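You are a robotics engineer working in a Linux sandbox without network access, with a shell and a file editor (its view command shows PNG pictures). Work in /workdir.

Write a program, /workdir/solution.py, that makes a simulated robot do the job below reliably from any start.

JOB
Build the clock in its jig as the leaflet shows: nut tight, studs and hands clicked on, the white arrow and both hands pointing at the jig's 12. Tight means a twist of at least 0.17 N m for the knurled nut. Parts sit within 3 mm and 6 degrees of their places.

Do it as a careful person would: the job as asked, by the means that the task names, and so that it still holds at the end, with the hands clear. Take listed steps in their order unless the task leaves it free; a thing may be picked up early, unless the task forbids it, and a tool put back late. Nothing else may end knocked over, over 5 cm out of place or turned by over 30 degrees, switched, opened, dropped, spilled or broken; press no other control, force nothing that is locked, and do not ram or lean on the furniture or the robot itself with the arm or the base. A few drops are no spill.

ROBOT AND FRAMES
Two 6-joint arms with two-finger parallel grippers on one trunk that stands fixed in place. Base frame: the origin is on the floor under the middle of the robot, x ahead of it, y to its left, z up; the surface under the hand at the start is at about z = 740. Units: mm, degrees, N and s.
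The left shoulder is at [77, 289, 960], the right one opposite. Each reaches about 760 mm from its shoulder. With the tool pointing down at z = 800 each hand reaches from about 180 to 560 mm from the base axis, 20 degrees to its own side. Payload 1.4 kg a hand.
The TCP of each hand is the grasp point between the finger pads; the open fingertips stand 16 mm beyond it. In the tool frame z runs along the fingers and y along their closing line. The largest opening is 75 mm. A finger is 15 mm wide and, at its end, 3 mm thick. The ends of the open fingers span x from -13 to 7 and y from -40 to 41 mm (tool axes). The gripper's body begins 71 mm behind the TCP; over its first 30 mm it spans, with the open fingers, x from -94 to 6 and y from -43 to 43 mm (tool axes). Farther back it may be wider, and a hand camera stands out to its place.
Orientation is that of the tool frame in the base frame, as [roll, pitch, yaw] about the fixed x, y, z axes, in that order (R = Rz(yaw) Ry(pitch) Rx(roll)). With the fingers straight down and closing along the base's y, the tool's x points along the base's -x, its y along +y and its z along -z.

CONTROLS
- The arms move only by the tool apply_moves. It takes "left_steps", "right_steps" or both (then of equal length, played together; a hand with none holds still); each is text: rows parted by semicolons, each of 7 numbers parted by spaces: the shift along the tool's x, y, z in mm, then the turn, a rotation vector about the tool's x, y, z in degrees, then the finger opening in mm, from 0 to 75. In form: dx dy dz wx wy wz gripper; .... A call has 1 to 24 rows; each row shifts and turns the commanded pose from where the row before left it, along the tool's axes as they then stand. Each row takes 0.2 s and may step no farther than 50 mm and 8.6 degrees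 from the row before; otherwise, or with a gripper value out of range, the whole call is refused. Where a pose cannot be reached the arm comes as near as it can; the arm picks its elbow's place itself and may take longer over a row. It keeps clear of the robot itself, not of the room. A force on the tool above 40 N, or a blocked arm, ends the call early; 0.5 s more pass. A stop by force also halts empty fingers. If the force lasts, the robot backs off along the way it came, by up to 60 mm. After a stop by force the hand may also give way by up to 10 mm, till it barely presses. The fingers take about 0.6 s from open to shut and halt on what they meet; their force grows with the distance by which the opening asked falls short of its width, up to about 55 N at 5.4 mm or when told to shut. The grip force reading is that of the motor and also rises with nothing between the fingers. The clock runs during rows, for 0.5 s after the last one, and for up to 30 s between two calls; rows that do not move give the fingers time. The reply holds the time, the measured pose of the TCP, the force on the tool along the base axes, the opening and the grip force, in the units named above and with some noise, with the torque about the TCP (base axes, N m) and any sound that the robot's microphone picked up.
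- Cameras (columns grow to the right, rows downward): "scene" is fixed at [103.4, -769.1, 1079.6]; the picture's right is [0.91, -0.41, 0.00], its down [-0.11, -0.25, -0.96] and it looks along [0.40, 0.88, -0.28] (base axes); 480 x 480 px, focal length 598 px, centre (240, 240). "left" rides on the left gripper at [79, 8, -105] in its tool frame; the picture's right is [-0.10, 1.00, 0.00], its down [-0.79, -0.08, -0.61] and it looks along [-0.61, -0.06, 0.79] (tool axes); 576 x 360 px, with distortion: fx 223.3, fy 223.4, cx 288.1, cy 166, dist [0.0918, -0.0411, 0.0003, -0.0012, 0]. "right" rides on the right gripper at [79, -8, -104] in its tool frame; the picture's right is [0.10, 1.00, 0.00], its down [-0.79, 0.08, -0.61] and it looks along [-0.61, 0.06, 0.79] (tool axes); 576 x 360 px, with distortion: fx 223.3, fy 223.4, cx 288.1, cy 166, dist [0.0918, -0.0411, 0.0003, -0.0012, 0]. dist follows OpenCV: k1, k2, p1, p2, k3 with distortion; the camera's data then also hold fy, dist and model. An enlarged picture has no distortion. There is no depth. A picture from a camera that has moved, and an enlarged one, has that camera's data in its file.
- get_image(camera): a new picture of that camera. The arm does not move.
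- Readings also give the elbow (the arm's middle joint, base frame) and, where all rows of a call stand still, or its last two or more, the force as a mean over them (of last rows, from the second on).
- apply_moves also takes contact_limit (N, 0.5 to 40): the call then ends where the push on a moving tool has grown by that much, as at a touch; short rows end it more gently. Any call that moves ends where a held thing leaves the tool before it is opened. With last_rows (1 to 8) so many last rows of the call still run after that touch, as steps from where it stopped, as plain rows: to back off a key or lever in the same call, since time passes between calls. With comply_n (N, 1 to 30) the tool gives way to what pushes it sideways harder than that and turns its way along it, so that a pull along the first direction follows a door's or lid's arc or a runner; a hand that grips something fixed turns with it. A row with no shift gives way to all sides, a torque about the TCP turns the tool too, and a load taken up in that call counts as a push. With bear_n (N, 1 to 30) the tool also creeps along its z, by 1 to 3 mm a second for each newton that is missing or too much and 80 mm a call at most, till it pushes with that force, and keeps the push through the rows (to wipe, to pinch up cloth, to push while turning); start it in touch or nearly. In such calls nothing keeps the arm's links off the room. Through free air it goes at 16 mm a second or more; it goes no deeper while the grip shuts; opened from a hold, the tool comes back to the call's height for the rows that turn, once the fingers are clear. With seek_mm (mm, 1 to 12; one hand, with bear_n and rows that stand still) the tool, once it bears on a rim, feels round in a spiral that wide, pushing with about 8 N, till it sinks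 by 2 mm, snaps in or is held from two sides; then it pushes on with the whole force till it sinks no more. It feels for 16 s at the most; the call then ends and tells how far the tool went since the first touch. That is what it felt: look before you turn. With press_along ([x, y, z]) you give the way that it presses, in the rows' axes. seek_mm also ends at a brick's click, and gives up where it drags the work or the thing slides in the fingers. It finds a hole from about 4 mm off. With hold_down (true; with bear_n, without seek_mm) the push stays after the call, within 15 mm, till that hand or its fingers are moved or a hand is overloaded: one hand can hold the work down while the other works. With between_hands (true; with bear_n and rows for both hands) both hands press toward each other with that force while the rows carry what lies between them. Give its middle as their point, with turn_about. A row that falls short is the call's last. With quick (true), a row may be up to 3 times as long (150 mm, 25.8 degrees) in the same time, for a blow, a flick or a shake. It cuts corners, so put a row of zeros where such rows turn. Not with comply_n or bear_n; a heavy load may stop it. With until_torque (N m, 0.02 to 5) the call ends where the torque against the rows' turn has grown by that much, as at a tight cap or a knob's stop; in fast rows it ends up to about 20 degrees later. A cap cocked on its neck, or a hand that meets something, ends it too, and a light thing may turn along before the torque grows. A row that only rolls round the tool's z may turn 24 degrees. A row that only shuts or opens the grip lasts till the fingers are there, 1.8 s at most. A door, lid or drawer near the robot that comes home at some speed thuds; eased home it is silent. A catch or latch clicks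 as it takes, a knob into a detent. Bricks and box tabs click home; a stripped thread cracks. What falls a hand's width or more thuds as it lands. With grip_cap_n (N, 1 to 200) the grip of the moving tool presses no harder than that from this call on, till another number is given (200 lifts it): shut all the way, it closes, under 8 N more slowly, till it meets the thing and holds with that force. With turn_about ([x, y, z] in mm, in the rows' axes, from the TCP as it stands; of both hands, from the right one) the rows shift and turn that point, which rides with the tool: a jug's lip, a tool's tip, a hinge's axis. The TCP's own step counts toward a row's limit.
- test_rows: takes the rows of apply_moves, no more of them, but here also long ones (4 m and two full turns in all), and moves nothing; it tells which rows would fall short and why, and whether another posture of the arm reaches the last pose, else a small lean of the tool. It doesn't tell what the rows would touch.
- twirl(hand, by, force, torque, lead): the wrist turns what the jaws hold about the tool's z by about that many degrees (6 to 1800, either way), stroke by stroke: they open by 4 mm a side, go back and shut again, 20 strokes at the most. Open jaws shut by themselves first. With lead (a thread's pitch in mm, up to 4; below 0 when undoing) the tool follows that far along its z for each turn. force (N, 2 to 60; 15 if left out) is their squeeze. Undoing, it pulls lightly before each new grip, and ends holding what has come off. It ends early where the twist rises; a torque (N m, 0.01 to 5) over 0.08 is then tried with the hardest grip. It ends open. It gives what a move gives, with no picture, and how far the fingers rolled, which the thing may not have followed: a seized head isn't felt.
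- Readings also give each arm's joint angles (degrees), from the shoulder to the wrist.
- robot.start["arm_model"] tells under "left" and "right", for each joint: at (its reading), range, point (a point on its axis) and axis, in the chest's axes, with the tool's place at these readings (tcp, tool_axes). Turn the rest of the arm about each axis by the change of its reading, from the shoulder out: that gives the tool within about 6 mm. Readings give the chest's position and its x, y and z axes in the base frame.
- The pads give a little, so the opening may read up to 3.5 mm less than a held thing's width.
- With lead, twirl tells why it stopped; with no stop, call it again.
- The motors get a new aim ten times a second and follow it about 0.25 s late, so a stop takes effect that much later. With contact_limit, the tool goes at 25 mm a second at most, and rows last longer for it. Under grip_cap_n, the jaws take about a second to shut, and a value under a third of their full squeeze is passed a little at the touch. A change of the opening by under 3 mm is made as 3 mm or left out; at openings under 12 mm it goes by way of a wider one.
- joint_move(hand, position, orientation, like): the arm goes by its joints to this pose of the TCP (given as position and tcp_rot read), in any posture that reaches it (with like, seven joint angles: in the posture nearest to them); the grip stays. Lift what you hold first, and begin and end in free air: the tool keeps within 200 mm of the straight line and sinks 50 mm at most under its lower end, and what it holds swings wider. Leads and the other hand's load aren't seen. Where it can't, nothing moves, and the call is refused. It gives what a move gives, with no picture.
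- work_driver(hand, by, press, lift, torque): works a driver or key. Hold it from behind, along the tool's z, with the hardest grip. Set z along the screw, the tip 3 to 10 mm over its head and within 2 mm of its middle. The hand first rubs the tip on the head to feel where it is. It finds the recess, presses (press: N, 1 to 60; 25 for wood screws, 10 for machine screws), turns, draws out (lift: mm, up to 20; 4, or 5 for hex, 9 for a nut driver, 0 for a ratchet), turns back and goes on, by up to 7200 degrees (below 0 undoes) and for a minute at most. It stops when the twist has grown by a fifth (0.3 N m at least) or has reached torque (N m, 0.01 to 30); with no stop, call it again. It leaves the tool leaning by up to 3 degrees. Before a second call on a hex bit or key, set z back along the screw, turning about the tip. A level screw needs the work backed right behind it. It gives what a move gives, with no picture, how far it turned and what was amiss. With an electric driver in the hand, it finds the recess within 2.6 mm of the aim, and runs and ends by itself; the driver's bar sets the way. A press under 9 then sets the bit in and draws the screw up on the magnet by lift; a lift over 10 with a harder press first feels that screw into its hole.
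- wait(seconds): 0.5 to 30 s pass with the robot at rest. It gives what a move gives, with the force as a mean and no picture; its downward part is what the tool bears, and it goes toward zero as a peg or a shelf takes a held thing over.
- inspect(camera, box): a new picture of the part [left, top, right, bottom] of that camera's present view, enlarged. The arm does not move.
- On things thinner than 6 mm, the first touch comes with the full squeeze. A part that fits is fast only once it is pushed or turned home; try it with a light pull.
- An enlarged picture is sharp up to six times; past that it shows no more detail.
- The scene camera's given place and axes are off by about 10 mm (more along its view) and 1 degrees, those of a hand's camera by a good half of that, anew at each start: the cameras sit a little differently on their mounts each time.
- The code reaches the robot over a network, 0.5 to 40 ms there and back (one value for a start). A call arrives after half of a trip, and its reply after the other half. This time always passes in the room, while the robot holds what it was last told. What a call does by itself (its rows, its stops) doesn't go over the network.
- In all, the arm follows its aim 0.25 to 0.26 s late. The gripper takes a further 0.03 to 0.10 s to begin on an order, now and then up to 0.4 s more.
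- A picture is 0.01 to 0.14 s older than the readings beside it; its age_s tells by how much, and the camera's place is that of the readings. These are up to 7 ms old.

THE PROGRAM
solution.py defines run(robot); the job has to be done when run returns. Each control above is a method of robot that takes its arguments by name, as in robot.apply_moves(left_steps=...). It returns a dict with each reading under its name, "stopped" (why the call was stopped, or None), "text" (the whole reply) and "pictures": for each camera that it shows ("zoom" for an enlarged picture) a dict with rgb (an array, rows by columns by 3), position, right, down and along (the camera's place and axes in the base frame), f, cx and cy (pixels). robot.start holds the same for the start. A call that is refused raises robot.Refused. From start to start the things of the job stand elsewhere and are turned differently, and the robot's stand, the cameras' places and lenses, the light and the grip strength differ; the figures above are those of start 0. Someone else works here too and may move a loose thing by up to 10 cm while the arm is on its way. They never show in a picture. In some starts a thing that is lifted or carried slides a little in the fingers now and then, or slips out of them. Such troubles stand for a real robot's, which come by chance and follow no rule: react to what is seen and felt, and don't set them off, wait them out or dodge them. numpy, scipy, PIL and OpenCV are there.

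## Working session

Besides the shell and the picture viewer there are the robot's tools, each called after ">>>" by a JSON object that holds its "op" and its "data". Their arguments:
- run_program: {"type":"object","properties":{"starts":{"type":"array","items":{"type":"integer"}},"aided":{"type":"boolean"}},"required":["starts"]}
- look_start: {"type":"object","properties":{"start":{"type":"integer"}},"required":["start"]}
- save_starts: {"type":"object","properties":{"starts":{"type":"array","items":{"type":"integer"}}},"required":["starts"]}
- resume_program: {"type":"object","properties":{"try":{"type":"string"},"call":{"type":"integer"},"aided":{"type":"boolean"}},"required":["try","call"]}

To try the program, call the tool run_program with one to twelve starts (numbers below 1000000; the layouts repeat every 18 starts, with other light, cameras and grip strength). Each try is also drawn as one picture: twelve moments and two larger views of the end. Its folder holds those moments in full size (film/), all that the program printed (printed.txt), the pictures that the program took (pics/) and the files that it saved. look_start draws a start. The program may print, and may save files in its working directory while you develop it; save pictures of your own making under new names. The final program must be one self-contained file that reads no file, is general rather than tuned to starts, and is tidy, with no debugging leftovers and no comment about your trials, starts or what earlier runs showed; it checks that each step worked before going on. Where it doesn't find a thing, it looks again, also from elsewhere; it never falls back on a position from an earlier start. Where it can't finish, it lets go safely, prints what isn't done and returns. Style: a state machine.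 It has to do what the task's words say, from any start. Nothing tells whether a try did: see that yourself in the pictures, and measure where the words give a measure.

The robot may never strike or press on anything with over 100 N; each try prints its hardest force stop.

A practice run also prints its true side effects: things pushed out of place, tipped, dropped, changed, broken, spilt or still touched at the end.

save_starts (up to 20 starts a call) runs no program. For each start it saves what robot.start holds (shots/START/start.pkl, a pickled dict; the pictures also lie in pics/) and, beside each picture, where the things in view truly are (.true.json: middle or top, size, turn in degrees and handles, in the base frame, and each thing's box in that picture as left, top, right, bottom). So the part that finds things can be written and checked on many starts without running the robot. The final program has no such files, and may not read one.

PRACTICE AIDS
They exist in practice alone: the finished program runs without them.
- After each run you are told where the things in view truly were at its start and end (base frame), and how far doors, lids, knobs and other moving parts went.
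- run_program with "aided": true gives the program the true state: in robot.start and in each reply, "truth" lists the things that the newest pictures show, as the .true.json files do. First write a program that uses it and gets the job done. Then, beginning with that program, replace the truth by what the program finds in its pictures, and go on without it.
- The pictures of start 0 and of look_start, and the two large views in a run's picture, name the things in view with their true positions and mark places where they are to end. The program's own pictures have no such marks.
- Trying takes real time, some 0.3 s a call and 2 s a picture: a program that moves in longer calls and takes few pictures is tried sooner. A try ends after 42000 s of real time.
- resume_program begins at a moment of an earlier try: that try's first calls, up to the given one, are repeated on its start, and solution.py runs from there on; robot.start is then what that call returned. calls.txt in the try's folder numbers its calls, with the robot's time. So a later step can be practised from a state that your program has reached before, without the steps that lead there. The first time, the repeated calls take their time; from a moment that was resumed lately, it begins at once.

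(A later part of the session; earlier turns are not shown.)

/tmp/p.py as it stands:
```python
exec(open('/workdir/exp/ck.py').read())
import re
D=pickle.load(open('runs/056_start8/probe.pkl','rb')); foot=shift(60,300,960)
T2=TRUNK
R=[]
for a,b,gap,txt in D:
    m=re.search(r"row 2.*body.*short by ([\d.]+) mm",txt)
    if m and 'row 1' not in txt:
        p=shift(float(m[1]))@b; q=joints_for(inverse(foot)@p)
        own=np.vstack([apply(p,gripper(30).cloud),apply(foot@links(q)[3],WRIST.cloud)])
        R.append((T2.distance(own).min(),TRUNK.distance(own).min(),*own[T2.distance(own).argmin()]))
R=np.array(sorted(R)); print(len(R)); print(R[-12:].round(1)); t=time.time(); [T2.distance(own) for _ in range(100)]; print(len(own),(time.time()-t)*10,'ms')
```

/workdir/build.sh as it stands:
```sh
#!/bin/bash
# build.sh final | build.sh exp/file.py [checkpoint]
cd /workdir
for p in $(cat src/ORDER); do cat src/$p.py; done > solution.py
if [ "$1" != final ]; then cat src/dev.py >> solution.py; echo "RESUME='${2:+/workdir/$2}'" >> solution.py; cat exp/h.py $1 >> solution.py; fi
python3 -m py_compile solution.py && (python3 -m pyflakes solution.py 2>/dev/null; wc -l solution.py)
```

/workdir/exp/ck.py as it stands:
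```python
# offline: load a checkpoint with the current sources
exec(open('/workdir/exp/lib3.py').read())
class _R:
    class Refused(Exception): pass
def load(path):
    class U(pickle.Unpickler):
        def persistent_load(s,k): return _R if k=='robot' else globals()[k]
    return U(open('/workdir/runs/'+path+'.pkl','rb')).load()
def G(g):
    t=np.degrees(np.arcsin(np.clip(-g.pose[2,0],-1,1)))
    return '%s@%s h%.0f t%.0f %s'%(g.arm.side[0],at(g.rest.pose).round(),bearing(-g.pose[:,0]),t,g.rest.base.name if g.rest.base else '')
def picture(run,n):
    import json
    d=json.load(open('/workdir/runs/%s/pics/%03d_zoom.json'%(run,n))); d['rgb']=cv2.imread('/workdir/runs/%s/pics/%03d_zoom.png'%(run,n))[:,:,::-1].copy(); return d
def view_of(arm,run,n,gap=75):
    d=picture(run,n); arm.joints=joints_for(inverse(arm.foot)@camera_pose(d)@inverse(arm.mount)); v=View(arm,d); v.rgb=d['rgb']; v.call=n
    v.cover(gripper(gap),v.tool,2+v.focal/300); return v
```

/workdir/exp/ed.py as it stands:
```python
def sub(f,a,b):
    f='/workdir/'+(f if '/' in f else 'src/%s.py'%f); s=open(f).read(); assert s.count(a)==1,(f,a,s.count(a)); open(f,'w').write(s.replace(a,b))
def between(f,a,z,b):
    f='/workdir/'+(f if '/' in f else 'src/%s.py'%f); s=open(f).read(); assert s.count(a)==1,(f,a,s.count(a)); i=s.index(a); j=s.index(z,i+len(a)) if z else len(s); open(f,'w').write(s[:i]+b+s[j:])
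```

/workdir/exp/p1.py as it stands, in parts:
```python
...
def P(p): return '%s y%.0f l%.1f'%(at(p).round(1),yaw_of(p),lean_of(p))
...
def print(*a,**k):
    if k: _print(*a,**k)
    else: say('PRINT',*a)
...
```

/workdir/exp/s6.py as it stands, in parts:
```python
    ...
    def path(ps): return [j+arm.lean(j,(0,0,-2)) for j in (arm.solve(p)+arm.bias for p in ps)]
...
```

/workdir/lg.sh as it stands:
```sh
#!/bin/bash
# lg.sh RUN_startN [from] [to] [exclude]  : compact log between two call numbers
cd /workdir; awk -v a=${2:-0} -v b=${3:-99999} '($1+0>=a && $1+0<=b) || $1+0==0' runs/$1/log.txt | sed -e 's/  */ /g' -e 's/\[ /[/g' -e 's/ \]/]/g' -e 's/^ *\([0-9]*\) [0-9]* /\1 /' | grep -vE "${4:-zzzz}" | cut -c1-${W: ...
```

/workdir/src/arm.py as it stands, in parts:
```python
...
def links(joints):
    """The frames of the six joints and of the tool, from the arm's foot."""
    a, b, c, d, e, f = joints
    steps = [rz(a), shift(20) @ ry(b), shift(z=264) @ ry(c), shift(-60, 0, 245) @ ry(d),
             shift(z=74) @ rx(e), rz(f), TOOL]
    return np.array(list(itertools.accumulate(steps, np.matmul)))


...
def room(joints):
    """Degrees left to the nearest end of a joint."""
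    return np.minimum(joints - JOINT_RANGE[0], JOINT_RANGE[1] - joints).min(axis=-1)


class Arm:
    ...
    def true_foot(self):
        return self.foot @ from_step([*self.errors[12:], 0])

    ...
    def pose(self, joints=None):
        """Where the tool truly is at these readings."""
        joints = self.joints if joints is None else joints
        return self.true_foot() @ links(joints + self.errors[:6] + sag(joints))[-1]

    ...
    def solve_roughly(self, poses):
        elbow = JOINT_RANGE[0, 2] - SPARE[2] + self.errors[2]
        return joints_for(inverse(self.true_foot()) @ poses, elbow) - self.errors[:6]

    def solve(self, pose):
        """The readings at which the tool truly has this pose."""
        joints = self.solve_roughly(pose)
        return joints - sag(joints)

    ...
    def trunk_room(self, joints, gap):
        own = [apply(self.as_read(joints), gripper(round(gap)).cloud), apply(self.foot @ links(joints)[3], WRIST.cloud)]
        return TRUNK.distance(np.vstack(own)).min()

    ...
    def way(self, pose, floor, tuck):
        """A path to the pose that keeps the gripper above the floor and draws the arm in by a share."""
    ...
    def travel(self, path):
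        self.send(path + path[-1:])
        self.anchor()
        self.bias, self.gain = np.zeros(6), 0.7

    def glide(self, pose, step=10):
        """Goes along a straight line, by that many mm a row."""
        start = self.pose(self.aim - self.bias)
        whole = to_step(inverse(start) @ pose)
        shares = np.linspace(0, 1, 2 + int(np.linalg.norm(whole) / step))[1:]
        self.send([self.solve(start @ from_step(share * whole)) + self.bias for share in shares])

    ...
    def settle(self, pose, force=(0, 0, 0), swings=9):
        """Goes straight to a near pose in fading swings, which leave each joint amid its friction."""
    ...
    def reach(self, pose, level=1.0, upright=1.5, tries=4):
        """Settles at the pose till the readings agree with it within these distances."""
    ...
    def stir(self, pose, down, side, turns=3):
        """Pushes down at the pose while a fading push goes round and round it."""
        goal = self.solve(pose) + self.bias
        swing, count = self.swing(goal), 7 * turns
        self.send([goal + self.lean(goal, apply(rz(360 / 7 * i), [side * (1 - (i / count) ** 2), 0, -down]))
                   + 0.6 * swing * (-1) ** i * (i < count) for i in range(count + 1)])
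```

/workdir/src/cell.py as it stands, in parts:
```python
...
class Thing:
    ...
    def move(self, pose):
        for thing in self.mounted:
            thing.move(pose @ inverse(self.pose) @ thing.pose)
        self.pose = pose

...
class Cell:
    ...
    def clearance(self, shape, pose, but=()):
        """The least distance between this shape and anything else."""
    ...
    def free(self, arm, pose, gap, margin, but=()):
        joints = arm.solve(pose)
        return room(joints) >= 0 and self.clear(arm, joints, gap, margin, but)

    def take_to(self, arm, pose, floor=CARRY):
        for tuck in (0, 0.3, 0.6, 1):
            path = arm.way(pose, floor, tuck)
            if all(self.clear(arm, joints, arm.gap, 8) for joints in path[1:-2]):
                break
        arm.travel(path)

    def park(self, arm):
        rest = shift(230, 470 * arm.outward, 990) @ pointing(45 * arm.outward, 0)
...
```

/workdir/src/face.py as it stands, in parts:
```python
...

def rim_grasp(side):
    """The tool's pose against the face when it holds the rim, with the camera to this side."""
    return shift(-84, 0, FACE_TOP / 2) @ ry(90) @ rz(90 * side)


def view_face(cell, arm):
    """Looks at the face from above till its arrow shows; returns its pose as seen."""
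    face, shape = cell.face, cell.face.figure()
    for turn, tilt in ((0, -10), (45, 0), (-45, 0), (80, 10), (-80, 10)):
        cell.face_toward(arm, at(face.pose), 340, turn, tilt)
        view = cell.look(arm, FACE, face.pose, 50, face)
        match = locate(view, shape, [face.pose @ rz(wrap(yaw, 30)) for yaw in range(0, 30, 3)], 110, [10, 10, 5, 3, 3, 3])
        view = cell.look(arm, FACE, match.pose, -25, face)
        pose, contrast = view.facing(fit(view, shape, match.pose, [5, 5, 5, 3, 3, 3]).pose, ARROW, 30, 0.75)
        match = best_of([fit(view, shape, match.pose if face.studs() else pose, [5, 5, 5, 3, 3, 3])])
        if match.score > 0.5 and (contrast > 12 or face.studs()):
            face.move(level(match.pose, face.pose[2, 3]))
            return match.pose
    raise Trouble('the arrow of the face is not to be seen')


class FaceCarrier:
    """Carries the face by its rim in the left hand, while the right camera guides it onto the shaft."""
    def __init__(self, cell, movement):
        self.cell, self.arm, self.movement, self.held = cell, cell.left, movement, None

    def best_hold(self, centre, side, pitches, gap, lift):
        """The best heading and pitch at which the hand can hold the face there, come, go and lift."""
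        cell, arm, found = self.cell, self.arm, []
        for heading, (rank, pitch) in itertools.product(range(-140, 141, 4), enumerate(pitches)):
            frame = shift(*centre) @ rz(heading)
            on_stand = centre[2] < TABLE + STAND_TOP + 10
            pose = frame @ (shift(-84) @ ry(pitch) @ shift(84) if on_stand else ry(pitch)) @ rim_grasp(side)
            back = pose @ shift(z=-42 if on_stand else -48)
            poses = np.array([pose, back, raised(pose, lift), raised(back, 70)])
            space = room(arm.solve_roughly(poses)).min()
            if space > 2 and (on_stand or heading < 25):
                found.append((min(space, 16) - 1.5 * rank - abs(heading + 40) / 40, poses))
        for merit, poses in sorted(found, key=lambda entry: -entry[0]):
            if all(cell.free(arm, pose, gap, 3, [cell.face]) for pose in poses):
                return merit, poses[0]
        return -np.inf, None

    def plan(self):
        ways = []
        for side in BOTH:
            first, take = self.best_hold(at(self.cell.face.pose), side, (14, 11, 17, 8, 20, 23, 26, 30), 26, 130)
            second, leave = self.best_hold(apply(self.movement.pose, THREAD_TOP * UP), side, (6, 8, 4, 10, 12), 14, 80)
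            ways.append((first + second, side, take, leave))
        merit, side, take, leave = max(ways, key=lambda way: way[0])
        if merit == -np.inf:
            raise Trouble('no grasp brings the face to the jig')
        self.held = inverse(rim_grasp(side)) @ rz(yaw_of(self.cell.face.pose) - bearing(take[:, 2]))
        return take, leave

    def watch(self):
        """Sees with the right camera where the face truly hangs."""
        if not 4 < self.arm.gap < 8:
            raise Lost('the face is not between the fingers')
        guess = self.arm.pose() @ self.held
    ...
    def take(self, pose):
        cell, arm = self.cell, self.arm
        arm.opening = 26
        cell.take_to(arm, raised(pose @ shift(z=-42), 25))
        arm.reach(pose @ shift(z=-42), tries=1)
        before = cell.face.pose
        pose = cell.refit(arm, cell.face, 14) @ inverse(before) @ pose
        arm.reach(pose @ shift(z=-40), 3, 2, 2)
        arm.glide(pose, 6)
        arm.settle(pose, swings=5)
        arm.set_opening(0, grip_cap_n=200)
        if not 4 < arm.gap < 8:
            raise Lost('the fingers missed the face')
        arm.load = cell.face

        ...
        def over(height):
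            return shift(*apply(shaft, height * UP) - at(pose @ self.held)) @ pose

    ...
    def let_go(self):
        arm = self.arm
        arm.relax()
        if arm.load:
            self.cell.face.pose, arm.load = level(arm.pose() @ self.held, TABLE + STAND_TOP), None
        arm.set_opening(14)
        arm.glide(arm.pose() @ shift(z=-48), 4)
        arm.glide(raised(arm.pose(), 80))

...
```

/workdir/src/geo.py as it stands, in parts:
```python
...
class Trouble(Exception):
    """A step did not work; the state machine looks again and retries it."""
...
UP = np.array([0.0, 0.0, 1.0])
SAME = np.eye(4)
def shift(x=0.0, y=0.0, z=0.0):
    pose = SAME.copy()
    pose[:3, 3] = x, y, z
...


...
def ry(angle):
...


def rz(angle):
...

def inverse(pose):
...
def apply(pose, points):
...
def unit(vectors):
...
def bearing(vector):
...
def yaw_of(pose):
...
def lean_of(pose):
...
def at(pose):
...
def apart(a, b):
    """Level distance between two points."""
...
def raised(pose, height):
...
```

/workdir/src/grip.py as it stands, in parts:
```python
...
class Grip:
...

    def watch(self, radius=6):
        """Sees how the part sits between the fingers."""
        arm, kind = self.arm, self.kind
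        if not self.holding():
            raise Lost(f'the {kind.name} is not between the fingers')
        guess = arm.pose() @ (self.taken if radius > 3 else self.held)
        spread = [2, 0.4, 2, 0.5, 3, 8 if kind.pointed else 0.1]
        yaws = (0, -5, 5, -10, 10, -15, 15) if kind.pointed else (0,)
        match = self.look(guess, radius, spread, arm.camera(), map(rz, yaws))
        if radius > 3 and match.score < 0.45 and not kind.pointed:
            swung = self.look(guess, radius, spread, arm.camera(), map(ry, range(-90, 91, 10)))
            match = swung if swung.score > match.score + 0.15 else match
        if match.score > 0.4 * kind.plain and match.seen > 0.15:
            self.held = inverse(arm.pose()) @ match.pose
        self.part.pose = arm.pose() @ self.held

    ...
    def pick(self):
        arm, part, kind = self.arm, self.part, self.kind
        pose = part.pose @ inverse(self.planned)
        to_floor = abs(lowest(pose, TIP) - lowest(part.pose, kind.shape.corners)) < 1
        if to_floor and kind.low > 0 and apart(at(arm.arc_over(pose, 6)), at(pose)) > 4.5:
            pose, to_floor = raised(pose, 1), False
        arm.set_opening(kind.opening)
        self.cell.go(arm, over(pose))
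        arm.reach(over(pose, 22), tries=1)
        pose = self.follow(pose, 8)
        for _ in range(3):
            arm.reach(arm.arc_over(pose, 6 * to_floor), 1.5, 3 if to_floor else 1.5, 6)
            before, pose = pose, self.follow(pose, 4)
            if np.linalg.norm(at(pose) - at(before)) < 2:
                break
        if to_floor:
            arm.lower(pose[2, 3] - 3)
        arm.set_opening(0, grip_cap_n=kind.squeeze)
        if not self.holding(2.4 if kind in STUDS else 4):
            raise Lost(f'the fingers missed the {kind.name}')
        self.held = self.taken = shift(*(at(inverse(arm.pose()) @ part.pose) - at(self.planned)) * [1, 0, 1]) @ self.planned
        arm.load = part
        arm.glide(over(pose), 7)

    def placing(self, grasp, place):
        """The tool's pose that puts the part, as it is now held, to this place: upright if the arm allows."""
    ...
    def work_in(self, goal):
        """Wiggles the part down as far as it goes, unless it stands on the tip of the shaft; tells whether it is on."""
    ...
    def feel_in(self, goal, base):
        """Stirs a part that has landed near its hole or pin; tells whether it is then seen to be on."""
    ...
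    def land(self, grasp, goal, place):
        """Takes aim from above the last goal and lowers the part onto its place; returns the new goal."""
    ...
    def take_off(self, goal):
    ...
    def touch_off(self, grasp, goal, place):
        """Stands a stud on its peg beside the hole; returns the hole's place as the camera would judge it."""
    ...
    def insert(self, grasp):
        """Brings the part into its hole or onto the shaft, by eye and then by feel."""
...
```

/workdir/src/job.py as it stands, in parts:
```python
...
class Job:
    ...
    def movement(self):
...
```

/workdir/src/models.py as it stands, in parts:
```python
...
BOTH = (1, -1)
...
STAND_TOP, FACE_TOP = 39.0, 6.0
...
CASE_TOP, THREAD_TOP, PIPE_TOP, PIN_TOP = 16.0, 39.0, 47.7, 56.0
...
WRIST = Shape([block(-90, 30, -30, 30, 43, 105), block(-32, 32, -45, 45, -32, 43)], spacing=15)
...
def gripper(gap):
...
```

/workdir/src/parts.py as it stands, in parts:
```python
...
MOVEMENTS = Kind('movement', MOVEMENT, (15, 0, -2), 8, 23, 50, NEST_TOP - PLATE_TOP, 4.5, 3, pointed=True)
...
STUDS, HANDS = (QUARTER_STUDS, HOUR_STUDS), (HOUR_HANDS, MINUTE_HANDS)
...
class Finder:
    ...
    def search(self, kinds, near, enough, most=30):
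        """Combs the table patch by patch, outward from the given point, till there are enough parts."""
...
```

```bash
cd /workdir && cat > /tmp/e1.py <<'EOF'
import sys; sys.path.insert(0,'/workdir/exp')
from ed import *
between('grip','    def work_in(','    def seen_against','''    def work_in(self, goal):
        """Wiggles the part down as far as it goes, unless it stands on the tip of the shaft; tells whether it is on."""
        arm, kind, before = self.arm, self.kind, np.inf
        height = arm.pose()[2, 3] - goal[2, 3]
        if kind.slides and height > kind.entry - 2.5:
            return False
        while height < before - 2.5:
            before = height
            arm.settle(raised(goal, max(height - 8, -3)), swings=6)
            if arm.pose()[2, 3] - goal[2, 3] > max(before - 2.5, kind.home - 1.5):
                arm.stir(raised(goal, before - 1), 3, 3)
            height = arm.pose()[2, 3] - goal[2, 3]
            if kind.slides and apart(at(arm.pose()), at(goal)) > 6:
                return False
            if height < kind.home:
                return True
        return kind.slides and height < kind.entry - 5

''')
between('grip','        for attempt in range(9):','            self.take_off(goal)\n        raise','''        for attempt, nearer in enumerate((0, 1.5, -1.5, 0, 3, -3, 1.5, -1.5, 0)):
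            if kind in STUDS and attempt == (0 if doubtful else 3):
                place = self.touch_off(grasp, goal, place)
            aside = nearer * kind.slides * unit((inverse(base.pose) @ goal)[:2, 0])
            goal = self.land(grasp, goal, shift(*aside) @ place)
            if self.feel_in(goal, base) if kind.snaps else self.work_in(goal):
                return goal
''')
EOF
python3 /tmp/e1.py; ./lg.sh 064_start52 905 945 | cut -c1-330; grep -n "^93[0-4]" runs/064_start52/calls.txt | cut -c1-200
```

```text
0 == checkpoint STATE SURVEY real 0 cpu 1
908 see look QUARTER_STUD 0.83/0.61 [333.3 235.6 785.6] yaw -44.0 lean 106.2
908 held vs plan [1.4 -0.1 0.6] [0.1 -0.2 -0.1]
909 reach l [-0.6 0.1 -1.6] F [0.3 0.9 -0.7] gap 14.4
910 LOWER 4.6 l [0.7 -3.2 2.9] F [-0.6 -1.8 2.9] gap 14.4
912 opening 30 l [338.8 241.4 761.6] F [0.2 -0.14 -0.13] gap 30.4
913 plan quarter stud [336. 236.1 753.6] y-119 l105 l@[336. 236. 754.] h61 t10 > l@[335. 240. 748.] h60 t-5 > r@[335. 240. 748.] h60 t45 > r@[328. -119. 757.] h100 t-35 t
916 recognise quarter stud True 0.77/0.64/1.00 [333.2 241.2 747.8] y62 l90.0
916 plan quarter stud [333.2 241.2 747.8] y-118 l90 r@[333. 241. 748.] h62 t45 > r@[328. -119. 757.] h100 t-35 tray > l@[328. -119. 757.] h-50 t10 tray > l@[476. 156. 788
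916 LEG quarter stud l90 r@[333. 241. 748.] h62 t45 > r@[328. -119. 757.] h100 t-35 tray
917 opening 30 r [233.3 -472.2 989.1] F [-0.24 -0.17 -0.03] gap 30.4
923 reach r [0.5 -0.2 -1.3] F [-0.4 0.3 -1.2] gap 30.4
924 see look QUARTER_STUD 0.69/1.00 [333.5 241.1 750.] yaw 38.7 lean 90.1
927 reach r [0.5 -0. 0.7] F [-1. -1.7 0.6] gap 30.4
928 see look QUARTER_STUD 0.72/1.00 [333.9 240.8 749.9] yaw 63.0 lean 90.1
929 LOWER 3.2 r [326.1 226.6 758.5] F [-1.8 -2.3 3.2] gap 30.4
930 opening 0 r [326.4 227. 758.5] F [-1.05 -2.19 1.63] gap 14.4
932 >> apply_moves stopped in row 11 (right hand): the held thing left the tool; the commanded pose is now the measured one
933 >> joint_move heard: thud
933 PRINT Trying again: the right arm was stopped: stopped in row 11 (right hand): the held thing left the tool; the commanded pose is now the measured one.
935 opening 30 r [336.5 57.1 865.8] F [-0.38 -0.57 -0.07] gap 30.1
936 plan quarter stud [342.2 62.8 849.9] y-116 l55 l@[342. 63. 850.] h-100 t-16 > l@[476. 156. 788.] h-20 t35 face
942 recognise quarter stud False 0.01/0.06/0.18 [317.8 61.6 748.] y22 l90.0
945 recognise quarter stud False 0.43/0.34/1.00 [349.1 48.3 855.1] y-97 l120.0
930:930 1309.5 s apply_moves
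931:931 1311.5 s apply_moves
932:932 1314.1 s apply_moves
933:933 1314.8 s joint_move
934:934 1315.6 s apply_moves
```

```bash
cd /workdir && cat > exp/w8.py <<'EOF'
import re,sys,glob,numpy as np
vec=lambda l:np.array(re.search(r'\[(.*?)\]',l).group(1).split(),float)
for f in sorted(sum([glob.glob('/workdir/runs/%s_start*/log.txt'%r) for r in sys.argv[1:]],[])):
    L=open(f).read().split('\n'); leg=None
    for i,l in enumerate(L):
        if ' LEG ' in l: leg=l.split(' LEG ')[1]; kind=re.match(r'(.*?) l\d',leg).group(1)
        if 'PRINT Trying again' in l and ('left the tool' in l or 'not between' in l):
            at=next((vec(x) for x in L[i:] if ' opening ' in x),None)
            nx=next((x for x in L[i:] if ' LEG '+kind in x),None)
            print(f.split('/')[-2],l.split()[0],kind,'from',vec(leg),'slip',at.round(),'next',nx and (vec(nx),re.search(r' l(\d+) ',nx).group(1),int(np.hypot(*(vec(nx)-at)[:2])),nx.split()[0]))
EOF
python3 exp/w8.py 055 057 062 063 064 | sed 's/array//; s/  */ /g'
```

```text
055_start1 766 quarter stud from [302. -46. 757.] slip [400. 57. 856.] next (([381., 28., 754.]), '0', 34, '794')
055_start2 429 washer from [439. 31. 744.] slip [435. 32. 761.] next (([441., 28., 740.]), '0', 7, '435')
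055_start3 469 washer from [ 339. -305. 757.] slip [504. 120. 837.] next (([511., 124., 788.]), '0', 7, '478')
055_start5 926 quarter stud from [359. -29. 750.] slip [425. 241. 795.] next (([419., 202., 747.]), '90', 39, '946')
057_start10 484 washer from [ 382. -211. 756.] slip [ 391. -208. 776.] next (([ 377., -188., 749.]), '0', 24, '506')
057_start10 2218 hour stud from [ 362. -153. 757.] slip [616. 139. 808.] next (([ 486., -118., 755.]), '90', 287, '2249')
057_start12 458 washer from [ 333. -216. 756.] slip [514. 148. 854.] next (([496., 104., 788.]), '0', 47, '474')
057_start12 1567 hour stud from [360. -72. 757.] slip [392. -30. 855.] next (([ 404., -160., 757.]), '0', 130, '1597')
057_start15 496 washer from [282. -83. 755.] slip [279. -78. 775.] next (([279., -80., 750.]), '20', 1, '517')
057_start15 567 nut from [468. -15. 749.] slip [461. -10. 785.] next (([459., -11., 749.]), '0', 2, '573')
057_start15 749 quarter stud from [362. 42. 757.] slip [375. 74. 857.] next (([315., 0., 757.]), '0', 95, '775')
057_start16 380 movement from [ 496. -127. 745.] slip [ 502. -102. 867.] next (([ 488., -132., 748.]), '2', 33, '396')
062_start9 239 movement from [674. -15. 742.] slip [673. 38. 855.] next (([681., -8., 744.]), '10', 46, '255')
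063_start1 718 quarter stud from [256. -93. 757.] slip [381. 22. 856.] next (([222., 30., 745.]), '0', 159, '747')
063_start2 908 hour stud from [ 504. -172. 757.] slip [418. -40. 815.] next (([461., -86., 757.]), '0', 62, '943')
064_start36 304 movement from [ 445. -333. 741.] slip [ 509. -104. 829.] next (([512., -99., 747.]), '2', 5, '314')
064_start39 316 movement from [332. 140. 738.] slip [404. 122. 864.] next (([278., 53., 739.]), '1', 143, '333')
064_start39 775 quarter stud from [ 366. -206. 757.] slip [ 405. -171. 863.] next (([ 268., -130., 745.]), '0', 143, '808')
064_start52 933 quarter stud from [333. 241. 748.] slip [336. 57. 866.] next None
```

```bash
cd /workdir && ls runs/064_start40/ck*; cat > exp/w9.py <<'EOF'
exec(open('/workdir/exp/ck.py').read())
j=load('064_start40/'+sys.argv[1]); c=j.cell; arm=c.left
PIT=eval(sys.argv[2]); BACK=float(sys.argv[3])
for y in range(360,-41,-50):
  print('%4d'%y,end=' ')
  for x in (310,335,360,385,410,450,550,650,700,730):
    out=[]
    for side in BOTH:
      rows=[(-99,0,0,0)]
      for heading,pitch in itertools.product(range(-160,141,4),PIT):
        pose = shift(x,y,800) @ rz(heading) @ ry(pitch) @ rim_grasp(side)
        poses = np.array([pose, pose @ shift(z=-BACK), raised(pose, 80), raised(pose @ shift(z=-BACK), 70)])
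        space = room(arm.solve_roughly(poses)).min()
        if space>-9:
            J=[arm.solve(p) for p in poses]
            r=[space-2,min(arm.trunk_room(q,14) for q in J)-7,min(q[0] for q in J)+72]
            rows.append((min(r),heading,pitch,np.argmin(r)))
      b=sorted(rows)[-1]; out.append('%3.0f%s%4d'%(b[0],'jt1'[b[3]],b[1]))
    print('|',*out,end='')
  print()
EOF
python3 exp/w9.py $(ls runs/064_start40 | grep ck_5 | tail -1 | sed s/.pkl//) "(4,8,12)" 48
```

```text
runs/064_start40/ck_0.pkl
runs/064_start40/ck_253.pkl
runs/064_start40/ck_301.pkl
runs/064_start40/ck_511.pkl
runs/064_start40/ck_542.pkl
runs/064_start40/ck_593.pkl
runs/064_start40/ck_619.pkl
runs/064_start40/ck_763.pkl
runs/064_start40/ck_791.pkl
runs/064_start40/ck_909.pkl
runs/064_start40/ck_91.pkl
 360 | -28t -52 -10j  80| -10j -52  -8j  76|  -7j -52  -5j  72|  -0j  64  -4j  64|   6j  60  -3t -44|   7j  44   9j -44|  17j  40  18j -28|  27j  36  27j -24|  30j  36  33j -24|  33j  32  36j -24
 310 | -22t -64 -34t  68| -10j -64 -22t  68|  -6j -60 -10j  68|  -4j -56  -6j  64|   1j  56  -2t -52|   6j  48   9j -44|  15j  32  20j -32|  26j  32  27j -32|  29j  32  32j -28|  33j  28  36j -28
 260 | -10j -76 -31t -68|  -8j -72 -30t -64|  -3j -64 -14t -64|  -3j -60  -6j -64|  -4j -60   3j -60|   6j  40  10t -40|  17j  28  18j -40|  25j  28  28j -36|  30j  24  31j -32|  34j  24  36j -32
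 210 |  -5j -80 -25t -76|  -3j -76  -9j -76|  -1j -68  -5j -72|  -3j -68   2j -68|  -6j -68   8j -64|   6j  40  11j -44|  16j  24  20j -44|  26j  20  29j -40|  31j  20  31j -40|  35j  20  36j -36
 160 |  -1t -80  -6j -84|   1j -76  -2j -80|  -1j -76   4t -72|  -4j -76   8j -72| -10j -84   8j -64|   6t  36  13j -52|  16j  20  19j -48|  28j  16  29j -44|  33j  16  32j -44|  35j  16  35j -40
 110 |   1j -84   3t -84|  -3j -84   8j -80|  -7j -84   8j -76| -10j -92   8j -72| -37t  28  11j -60|   2t  32  13j -60|  16t  12  21j -56|  291  12  30j -48|  331  12  33j -44|  351  12  35j -44
  60 |  -4j -96   8j -92|  -7j -96   8j -84| -10j-100   8j -84| -39t   8  10j -68| -37t  24  13j -68|  -3t  28  14j -64|  131  12  23j -60|  261   4  32j -52|  311   4  35j -48|  331   4  35j -48
  10 |  -9j-104   8j -92| -39t   4  10j -80| -39t   8  11j -76| -38t -20  13j -76|  -7j -76  13j -72|  -1j -72  17j -72|  111   8  25j -64|  251  -4  34j -56|  291  -4  35j -52|  321  -4  33j -48
 -40 | -39t   8  12j -88| -39t -28  13j -84|  -7j -84  14j -84|  -7j -84  17j -80|  -0j -80  16j -80|   3j -76  20j -76|   9j -68  27j -68|  241 -12  35j -60|  291 -12  32j -52|  311 -12  31j -48
```

```bash
cd /workdir && cat > /tmp/e1.py <<'EOF'
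import sys; sys.path.insert(0,'/workdir/exp')
from ed import *
between('face','def rim_grasp(','\n\n\ndef view_face','''def rim_grasp(side, skew):
    """The tool's pose against the face when it holds the rim that far askew, with the camera to this side."""
    return shift(-84, 0, FACE_TOP / 2) @ rz(skew) @ ry(90) @ rz(90 * side)''')
sub('face','def best_hold(self, centre, side, pitches','def best_hold(self, centre, grasp, pitches')
sub('face','else ry(pitch)) @ rim_grasp(side)','else ry(pitch)) @ grasp')
between('face','    def plan(self):','    def watch','''    def plan(self):
        face, shaft = self.cell.face.pose, apply(self.movement.pose, THREAD_TOP * UP)
        for skews in ((0,), (-15, 15), (-30, 30), (-45, 45)):
            ways = []
            for side, skew in itertools.product(BOTH, skews):
                grasp = rim_grasp(side, skew)
                first, take = self.best_hold(at(face), grasp, (14, 11, 17, 8, 20, 23, 26, 30), 26, 130)
                second, leave = self.best_hold(shaft, grasp, (6, 8, 4, 10, 12), 14, 80)
                ways.append((first + second, inverse(grasp) @ rz(skew), take, leave))
            merit, held, take, leave = max(ways, key=lambda way: way[0])
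            if merit > -np.inf:
                self.held = held @ rz(yaw_of(face) - bearing(take[:, 2]))
                return take, leave
        raise Trouble('no grasp brings the face to the jig')

''')
sub('cell','''                break
        arm.travel(path)
''','''                break
        arm.travel(self.lowered(arm, path) if arm.load else path)

    def lowered(self, arm, path):
        """The path brought down near what lies below it, so that a part that slips out does not fall far."""
        held, poses = inverse(arm.pose()) @ arm.load.pose, [arm.pose(joints) for joints in path]

        def roomy(pose):
            return self.free(arm, pose, arm.gap, 30) and self.clearance(arm.load.shape, pose @ held, [arm.load]) >= 25

        drops = np.array([10 * len(list(itertools.takewhile(roomy, (raised(pose, -d) for d in range(10, 121, 10)))))
                          for pose in poses])
        drops = np.min([drops, np.roll(drops, 1), np.roll(drops, -1)], axis=0)
        return path[:1] + [arm.solve(raised(pose, -drop)) for pose, drop in zip(poses, drops)][1:-2] + path[-2:]
''')
sub('grip','''        arm.load = part
        arm.glide(over(pose), 7)
''','''        arm.load = part
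        arm.glide(over(pose), 7)
        part.pose = arm.pose() @ self.held
''')
EOF
python3 /tmp/e1.py; cat > exp/x1.py <<'EOF'
exec(open('/workdir/exp/ck.py').read())
j=load('064_start40/ck_593'); c=j.cell; F=FaceCarrier(c,j.seated[MOVEMENTS])
for p in (None,(340,260),(380,300),(360,200),(400,340)):
    if p: c.jig.move(shift(*(np.array(p)-at(F.movement.pose)[:2]))@c.jig.pose)
    t=time.time()
    try: a,b=F.plan(); print(at(F.movement.pose),[ (at(p).round(),round(bearing(p[:,2])),round(lean_of(p)-90),c.left.solve(p).round()) for p in (a,b)],at(F.held),P(a@F.held),P(c.face.pose),time.time()-t)
    except Trouble: print(p,'none')
EOF
python3 exp/x1.py | sed 's/array//g; s/  */ /g'
```

```text
None none
(340, 260) none
[380. 300. 762.] [(([357., 573., 782.]), -5, 14, ([ 67., 51., 124., -45., 66., -36.])), (([383., 382., 819.]), -47, 7, ([ 44., 48., 116., 22., 81., 12.]))] [59.4 3. 59.4] [404.9 511.3 750.3] y24 l20.0 [408. 507.3 779. ] y25 l0.0 3.2016780376434326
[360. 200. 762.] [(([357., 573., 782.]), -5, 14, ([ 67., 51., 124., -45., 66., -36.])), (([374., 280., 821.]), -54, 8, ([ 29., 41., 141., -38., 78., -28.]))] [59.4 3. 59.4] [404.9 511.3 750.3] y24 l20.0 [408. 507.3 779. ] y25 l0.0 1.9757347106933594
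[400. 340. 762.] [(([362., 576., 782.]), -25, 15, ([66., 60., 89., 32., 73., 11.])), (([375., 418., 821.]), -41, 10, ([ 50., 46., 115., 25., 78., 12.]))] [42. 3. 72.75] [406. 510.3 754.4] y25 l17.0 [408. 507.3 779. ] y25 l0.0 2.543638229370117
```

```bash
cd /workdir && cat > exp/w9.py <<'EOF'
exec(open('/workdir/exp/ck.py').read())
j=load('064_start40/ck_593'); c=j.cell; arm=c.left
for x,y in ((335,192),(340,260),(380,300),(360,200)):
  for mode in ('axial48','axial40','free','none'):
    print(x,y,'%8s'%mode,end=' ')
    for skew in (0,15,30,45,60):
      rows=[(-99,0,0,0,0)]
      for side,heading,pitch in itertools.product(BOTH,range(-160,0,4),(4,8,12)):
       F=shift(x,y,800) @ rz(heading) @ ry(pitch); pose = F @ rim_grasp(side,skew)
       if room(arm.solve_roughly(pose))<-5: continue
       for a in ((-50,-30,0,30) if mode=='free' else (0,)):
        back={'axial48':pose@shift(z=-48),'axial40':pose@shift(z=-40),'none':pose,'free':F@shift(*apply(rz(a),[-48-abs(a)/4,0,0]))@rim_grasp(side,skew)}[mode]
        poses = np.array([pose, back, raised(pose, 80), raised(back, 70)])
        space = room(arm.solve_roughly(poses)).min()
        if space>-9:
            J=[arm.solve(p) for p in poses]
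            r=[space-2,min(arm.trunk_room(q,14) for q in J)-7,min(q[0] for q in J)+72]
            if min(r)>-4: r+=[min(c.clearance(gripper(14),p,[c.face,c.jig,*c.jig.mounted]) for p in poses)-3,min(c.clearance(WRIST, arm.true_foot() @ links(q + arm.errors[:6])[3]) for q in J)-12]
            rows.append((min(r),heading,pitch,np.argmin(r),a))
      b=sorted(rows)[-1]; print('| %3.0f%s h%4d a%3d'%(b[0],'jt1gw'[b[3]],b[1],b[4]),end='')
    print()
EOF
python3 exp/w9.py
```

```text
335 192  axial48 |  -4t h -72 a  0|  -4j h -92 a  0|  -4j h-108 a  0|  -5j h-120 a  0|  -0w h-116 a  0
335 192  axial40 |  -4t h -76 a  0|  -6j h -92 a  0|  -4j h-108 a  0|  -7j h-120 a  0|   3j h-112 a  0
335 192     free |  -4j h -72 a-30|  -4j h -96 a-50|   7j h -92 a-50|   7t h -96 a-50|   8j h-112 a-50
335 192     none |  -4t h -72 a  0|  -5j h-104 a  0|   7j h -92 a  0|   7t h -96 a  0|   8j h-112 a  0
340 260  axial48 |  -6t h -68 a  0|  -3j h -80 a  0|  -4j h -96 a  0|  -6j h-108 a  0|  -4j h-116 a  0
340 260  axial40 |  -5j h -68 a  0|  -2j h -80 a  0|  -4j h -92 a  0|  -4j h-108 a  0|  -4j h-116 a  0
340 260     free |  -4t h -64 a-30|  -3j h -80 a  0|  -4j h -92 a 30|   2t h -92 a-30|   6j h-100 a-50
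340 260     none |  -0j h -72 a  0|  -2j h -80 a  0|  -4j h-100 a  0|   2t h -92 a  0|   6j h-100 a  0
380 300  axial48 |  -6j h -56 a  0|  -5j h -72 a  0|  -4w h -80 a  0|   1w h -92 a  0|   3t h -92 a  0
380 300  axial40 |  -5j h -56 a  0|  -5t h -68 a  0|  -4w h -80 a  0|   3w h -88 a  0|   4t h -92 a  0
380 300     free |  -5j h -56 a-50|  -4t h -60 a-30|   7j h -68 a-50|  10j h -76 a-50|   4t h -92 a  0
380 300     none |  -4t h -56 a  0|  -4t h -60 a  0|   7t h -68 a  0|  10j h -76 a  0|   4t h -92 a  0
360 200  axial48 |  -5j h -76 a  0|  -4j h -80 a  0|  -5j h-104 a  0|   4w h-100 a  0|   3j h-112 a  0
360 200  axial40 |  -5j h -72 a  0|  -4j h -80 a  0|  -4w h -88 a  0|   5j h -96 a  0|   3j h-112 a  0
360 200     free |  -4j h -72 a-30|   1w h -76 a-50|   8j h -80 a-50|  10j h -92 a-50|   4w h-112 a  0
360 200     none |  -4t h -64 a  0|   8j h -76 a  0|   8t h -80 a  0|  11j h -92 a  0|   4w h-112 a  0
```

```bash
cd /workdir && cat > /tmp/e1.py <<'EOF'
import sys; sys.path.insert(0,'/workdir/exp')
from ed import *
sub('face','def best_hold(self, centre, grasp, pitches','def best_hold(self, centre, grasp, back, pitches')
sub('face','''            back = pose @ shift(z=-42 if on_stand else -48)
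            poses = np.array([pose, back, raised(pose, lift), raised(back, 70)])
''','''            poses = np.array([pose, pose @ back, raised(pose, lift), raised(pose @ back, 70)])
''')
sub('face','''        self.cell, self.arm, self.movement, self.held = cell, cell.left, movement, None
''','''        self.cell, self.arm, self.movement = cell, cell.left, movement
        self.held = self.way_in = self.way_out = None
''')
between('face','    def plan(self):','    def watch','''    def plan(self):
        """Chooses the grasp, a straight one if there is any; returns its poses at the stand and at the jig."""
        face, shaft = self.cell.face.pose, apply(self.movement.pose, THREAD_TOP * UP)
        for skews in ((0,), (-15, 15), (-30, 30), (-45, 45)):
            ways = []
            for side, skew in itertools.product(BOTH, skews):
                grasp, outward = rim_grasp(side, skew), -rz(-np.clip(3 * skew, -45, 45))[:3, 0]
                way_in = shift(z=-42 - abs(skew) / 5)
                way_out = inverse(grasp) @ shift(*outward * (48 + abs(skew) / 3)) @ grasp
                first, take = self.best_hold(at(face), grasp, way_in, (14, 11, 17, 8, 20, 23, 26, 30), 26, 130)
                second, leave = self.best_hold(shaft, grasp, way_out, (6, 8, 4, 10, 12), 14, 80)
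                held = inverse(grasp) @ rz(skew + yaw_of(face) - bearing(take[:, 2]))
                ways.append((first + second, held, way_in, way_out, take, leave))
            merit, self.held, self.way_in, self.way_out, take, leave = max(ways, key=lambda way: way[0])
            if merit > -np.inf:
                return take, leave
        raise Trouble('no grasp brings the face to the jig')

''')
sub('face','return -np.inf, None','return -np.inf, SAME')
sub('face','''raised(pose @ shift(z=-42), 25))
        arm.reach(pose @ shift(z=-42), tries=1)''','''raised(pose @ self.way_in, 25))
        arm.reach(pose @ self.way_in, tries=1)''')
sub('face','arm.reach(pose @ shift(z=-40), 3, 2, 2)','arm.reach(pose @ self.way_in, 3, 2, 2)')
sub('face','arm.glide(arm.pose() @ shift(z=-48), 4)','arm.glide(arm.pose() @ self.way_out, 4)')
EOF
python3 /tmp/e1.py;  python3 exp/x1.py | sed 's/array//g; s/  */ /g'; ./build.sh exp/p1.py
```

```text
[333.88 188.12 762. ] [(([362., 576., 782.]), -25, 15, ([66., 60., 89., 32., 73., 11.])), (([342., 269., 821.]), -65, 10, ([ 28., 43., 125., 31., 77., 25.]))] [42. 3. 72.75] [406. 510.3 754.4] y25 l17.0 [408. 507.3 779. ] y25 l0.0 1.4812910556793213
[340. 260. 762.] [(([357., 573., 782.]), -5, 14, ([ 67., 51., 124., -45., 66., -36.])), (([343., 342., 819.]), -47, 7, ([ 44., 42., 132., 11., 81., 11.]))] [59.4 3. 59.4] [404.9 511.3 750.3] y24 l20.0 [408. 507.3 779. ] y25 l0.0 3.025512933731079
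[380. 300. 762.] [(([362., 576., 782.]), -25, 15, ([66., 60., 89., 32., 73., 11.])), (([344., 374., 816.]), -34, 7, ([ 50., 43., 146., -46., 79., -33.]))] [42. 3. 72.75] [406. 510.3 754.4] y25 l17.0 [408. 507.3 779. ] y25 l0.0 2.476996421813965
[360. 200. 762.] [(([332., 541., 782.]), -9, 14, ([ 69., 50., 129., -39., 70., -36.])), (([335., 278., 821.]), -57, 12, ([ 32., 37., 140., -2., 77., -3.]))] [21.74 3. 81.14] [405.7 508.3 758.7] y26 l14.0 [408. 507.3 779. ] y25 l0.0 0.7555220127105713
[400. 340. 762.] [(([332., 541., 782.]), -9, 14, ([ 69., 50., 129., -39., 70., -36.])), (([345., 402., 816.]), -33, 8, ([ 54., 42., 138., -21., 80., -19.]))] [21.74 3. 81.14] [405.7 508.3 758.7] y26 l14.0 [408. 507.3 779. ] y25 l0.0 1.5008630752563477
2425 solution.py
```

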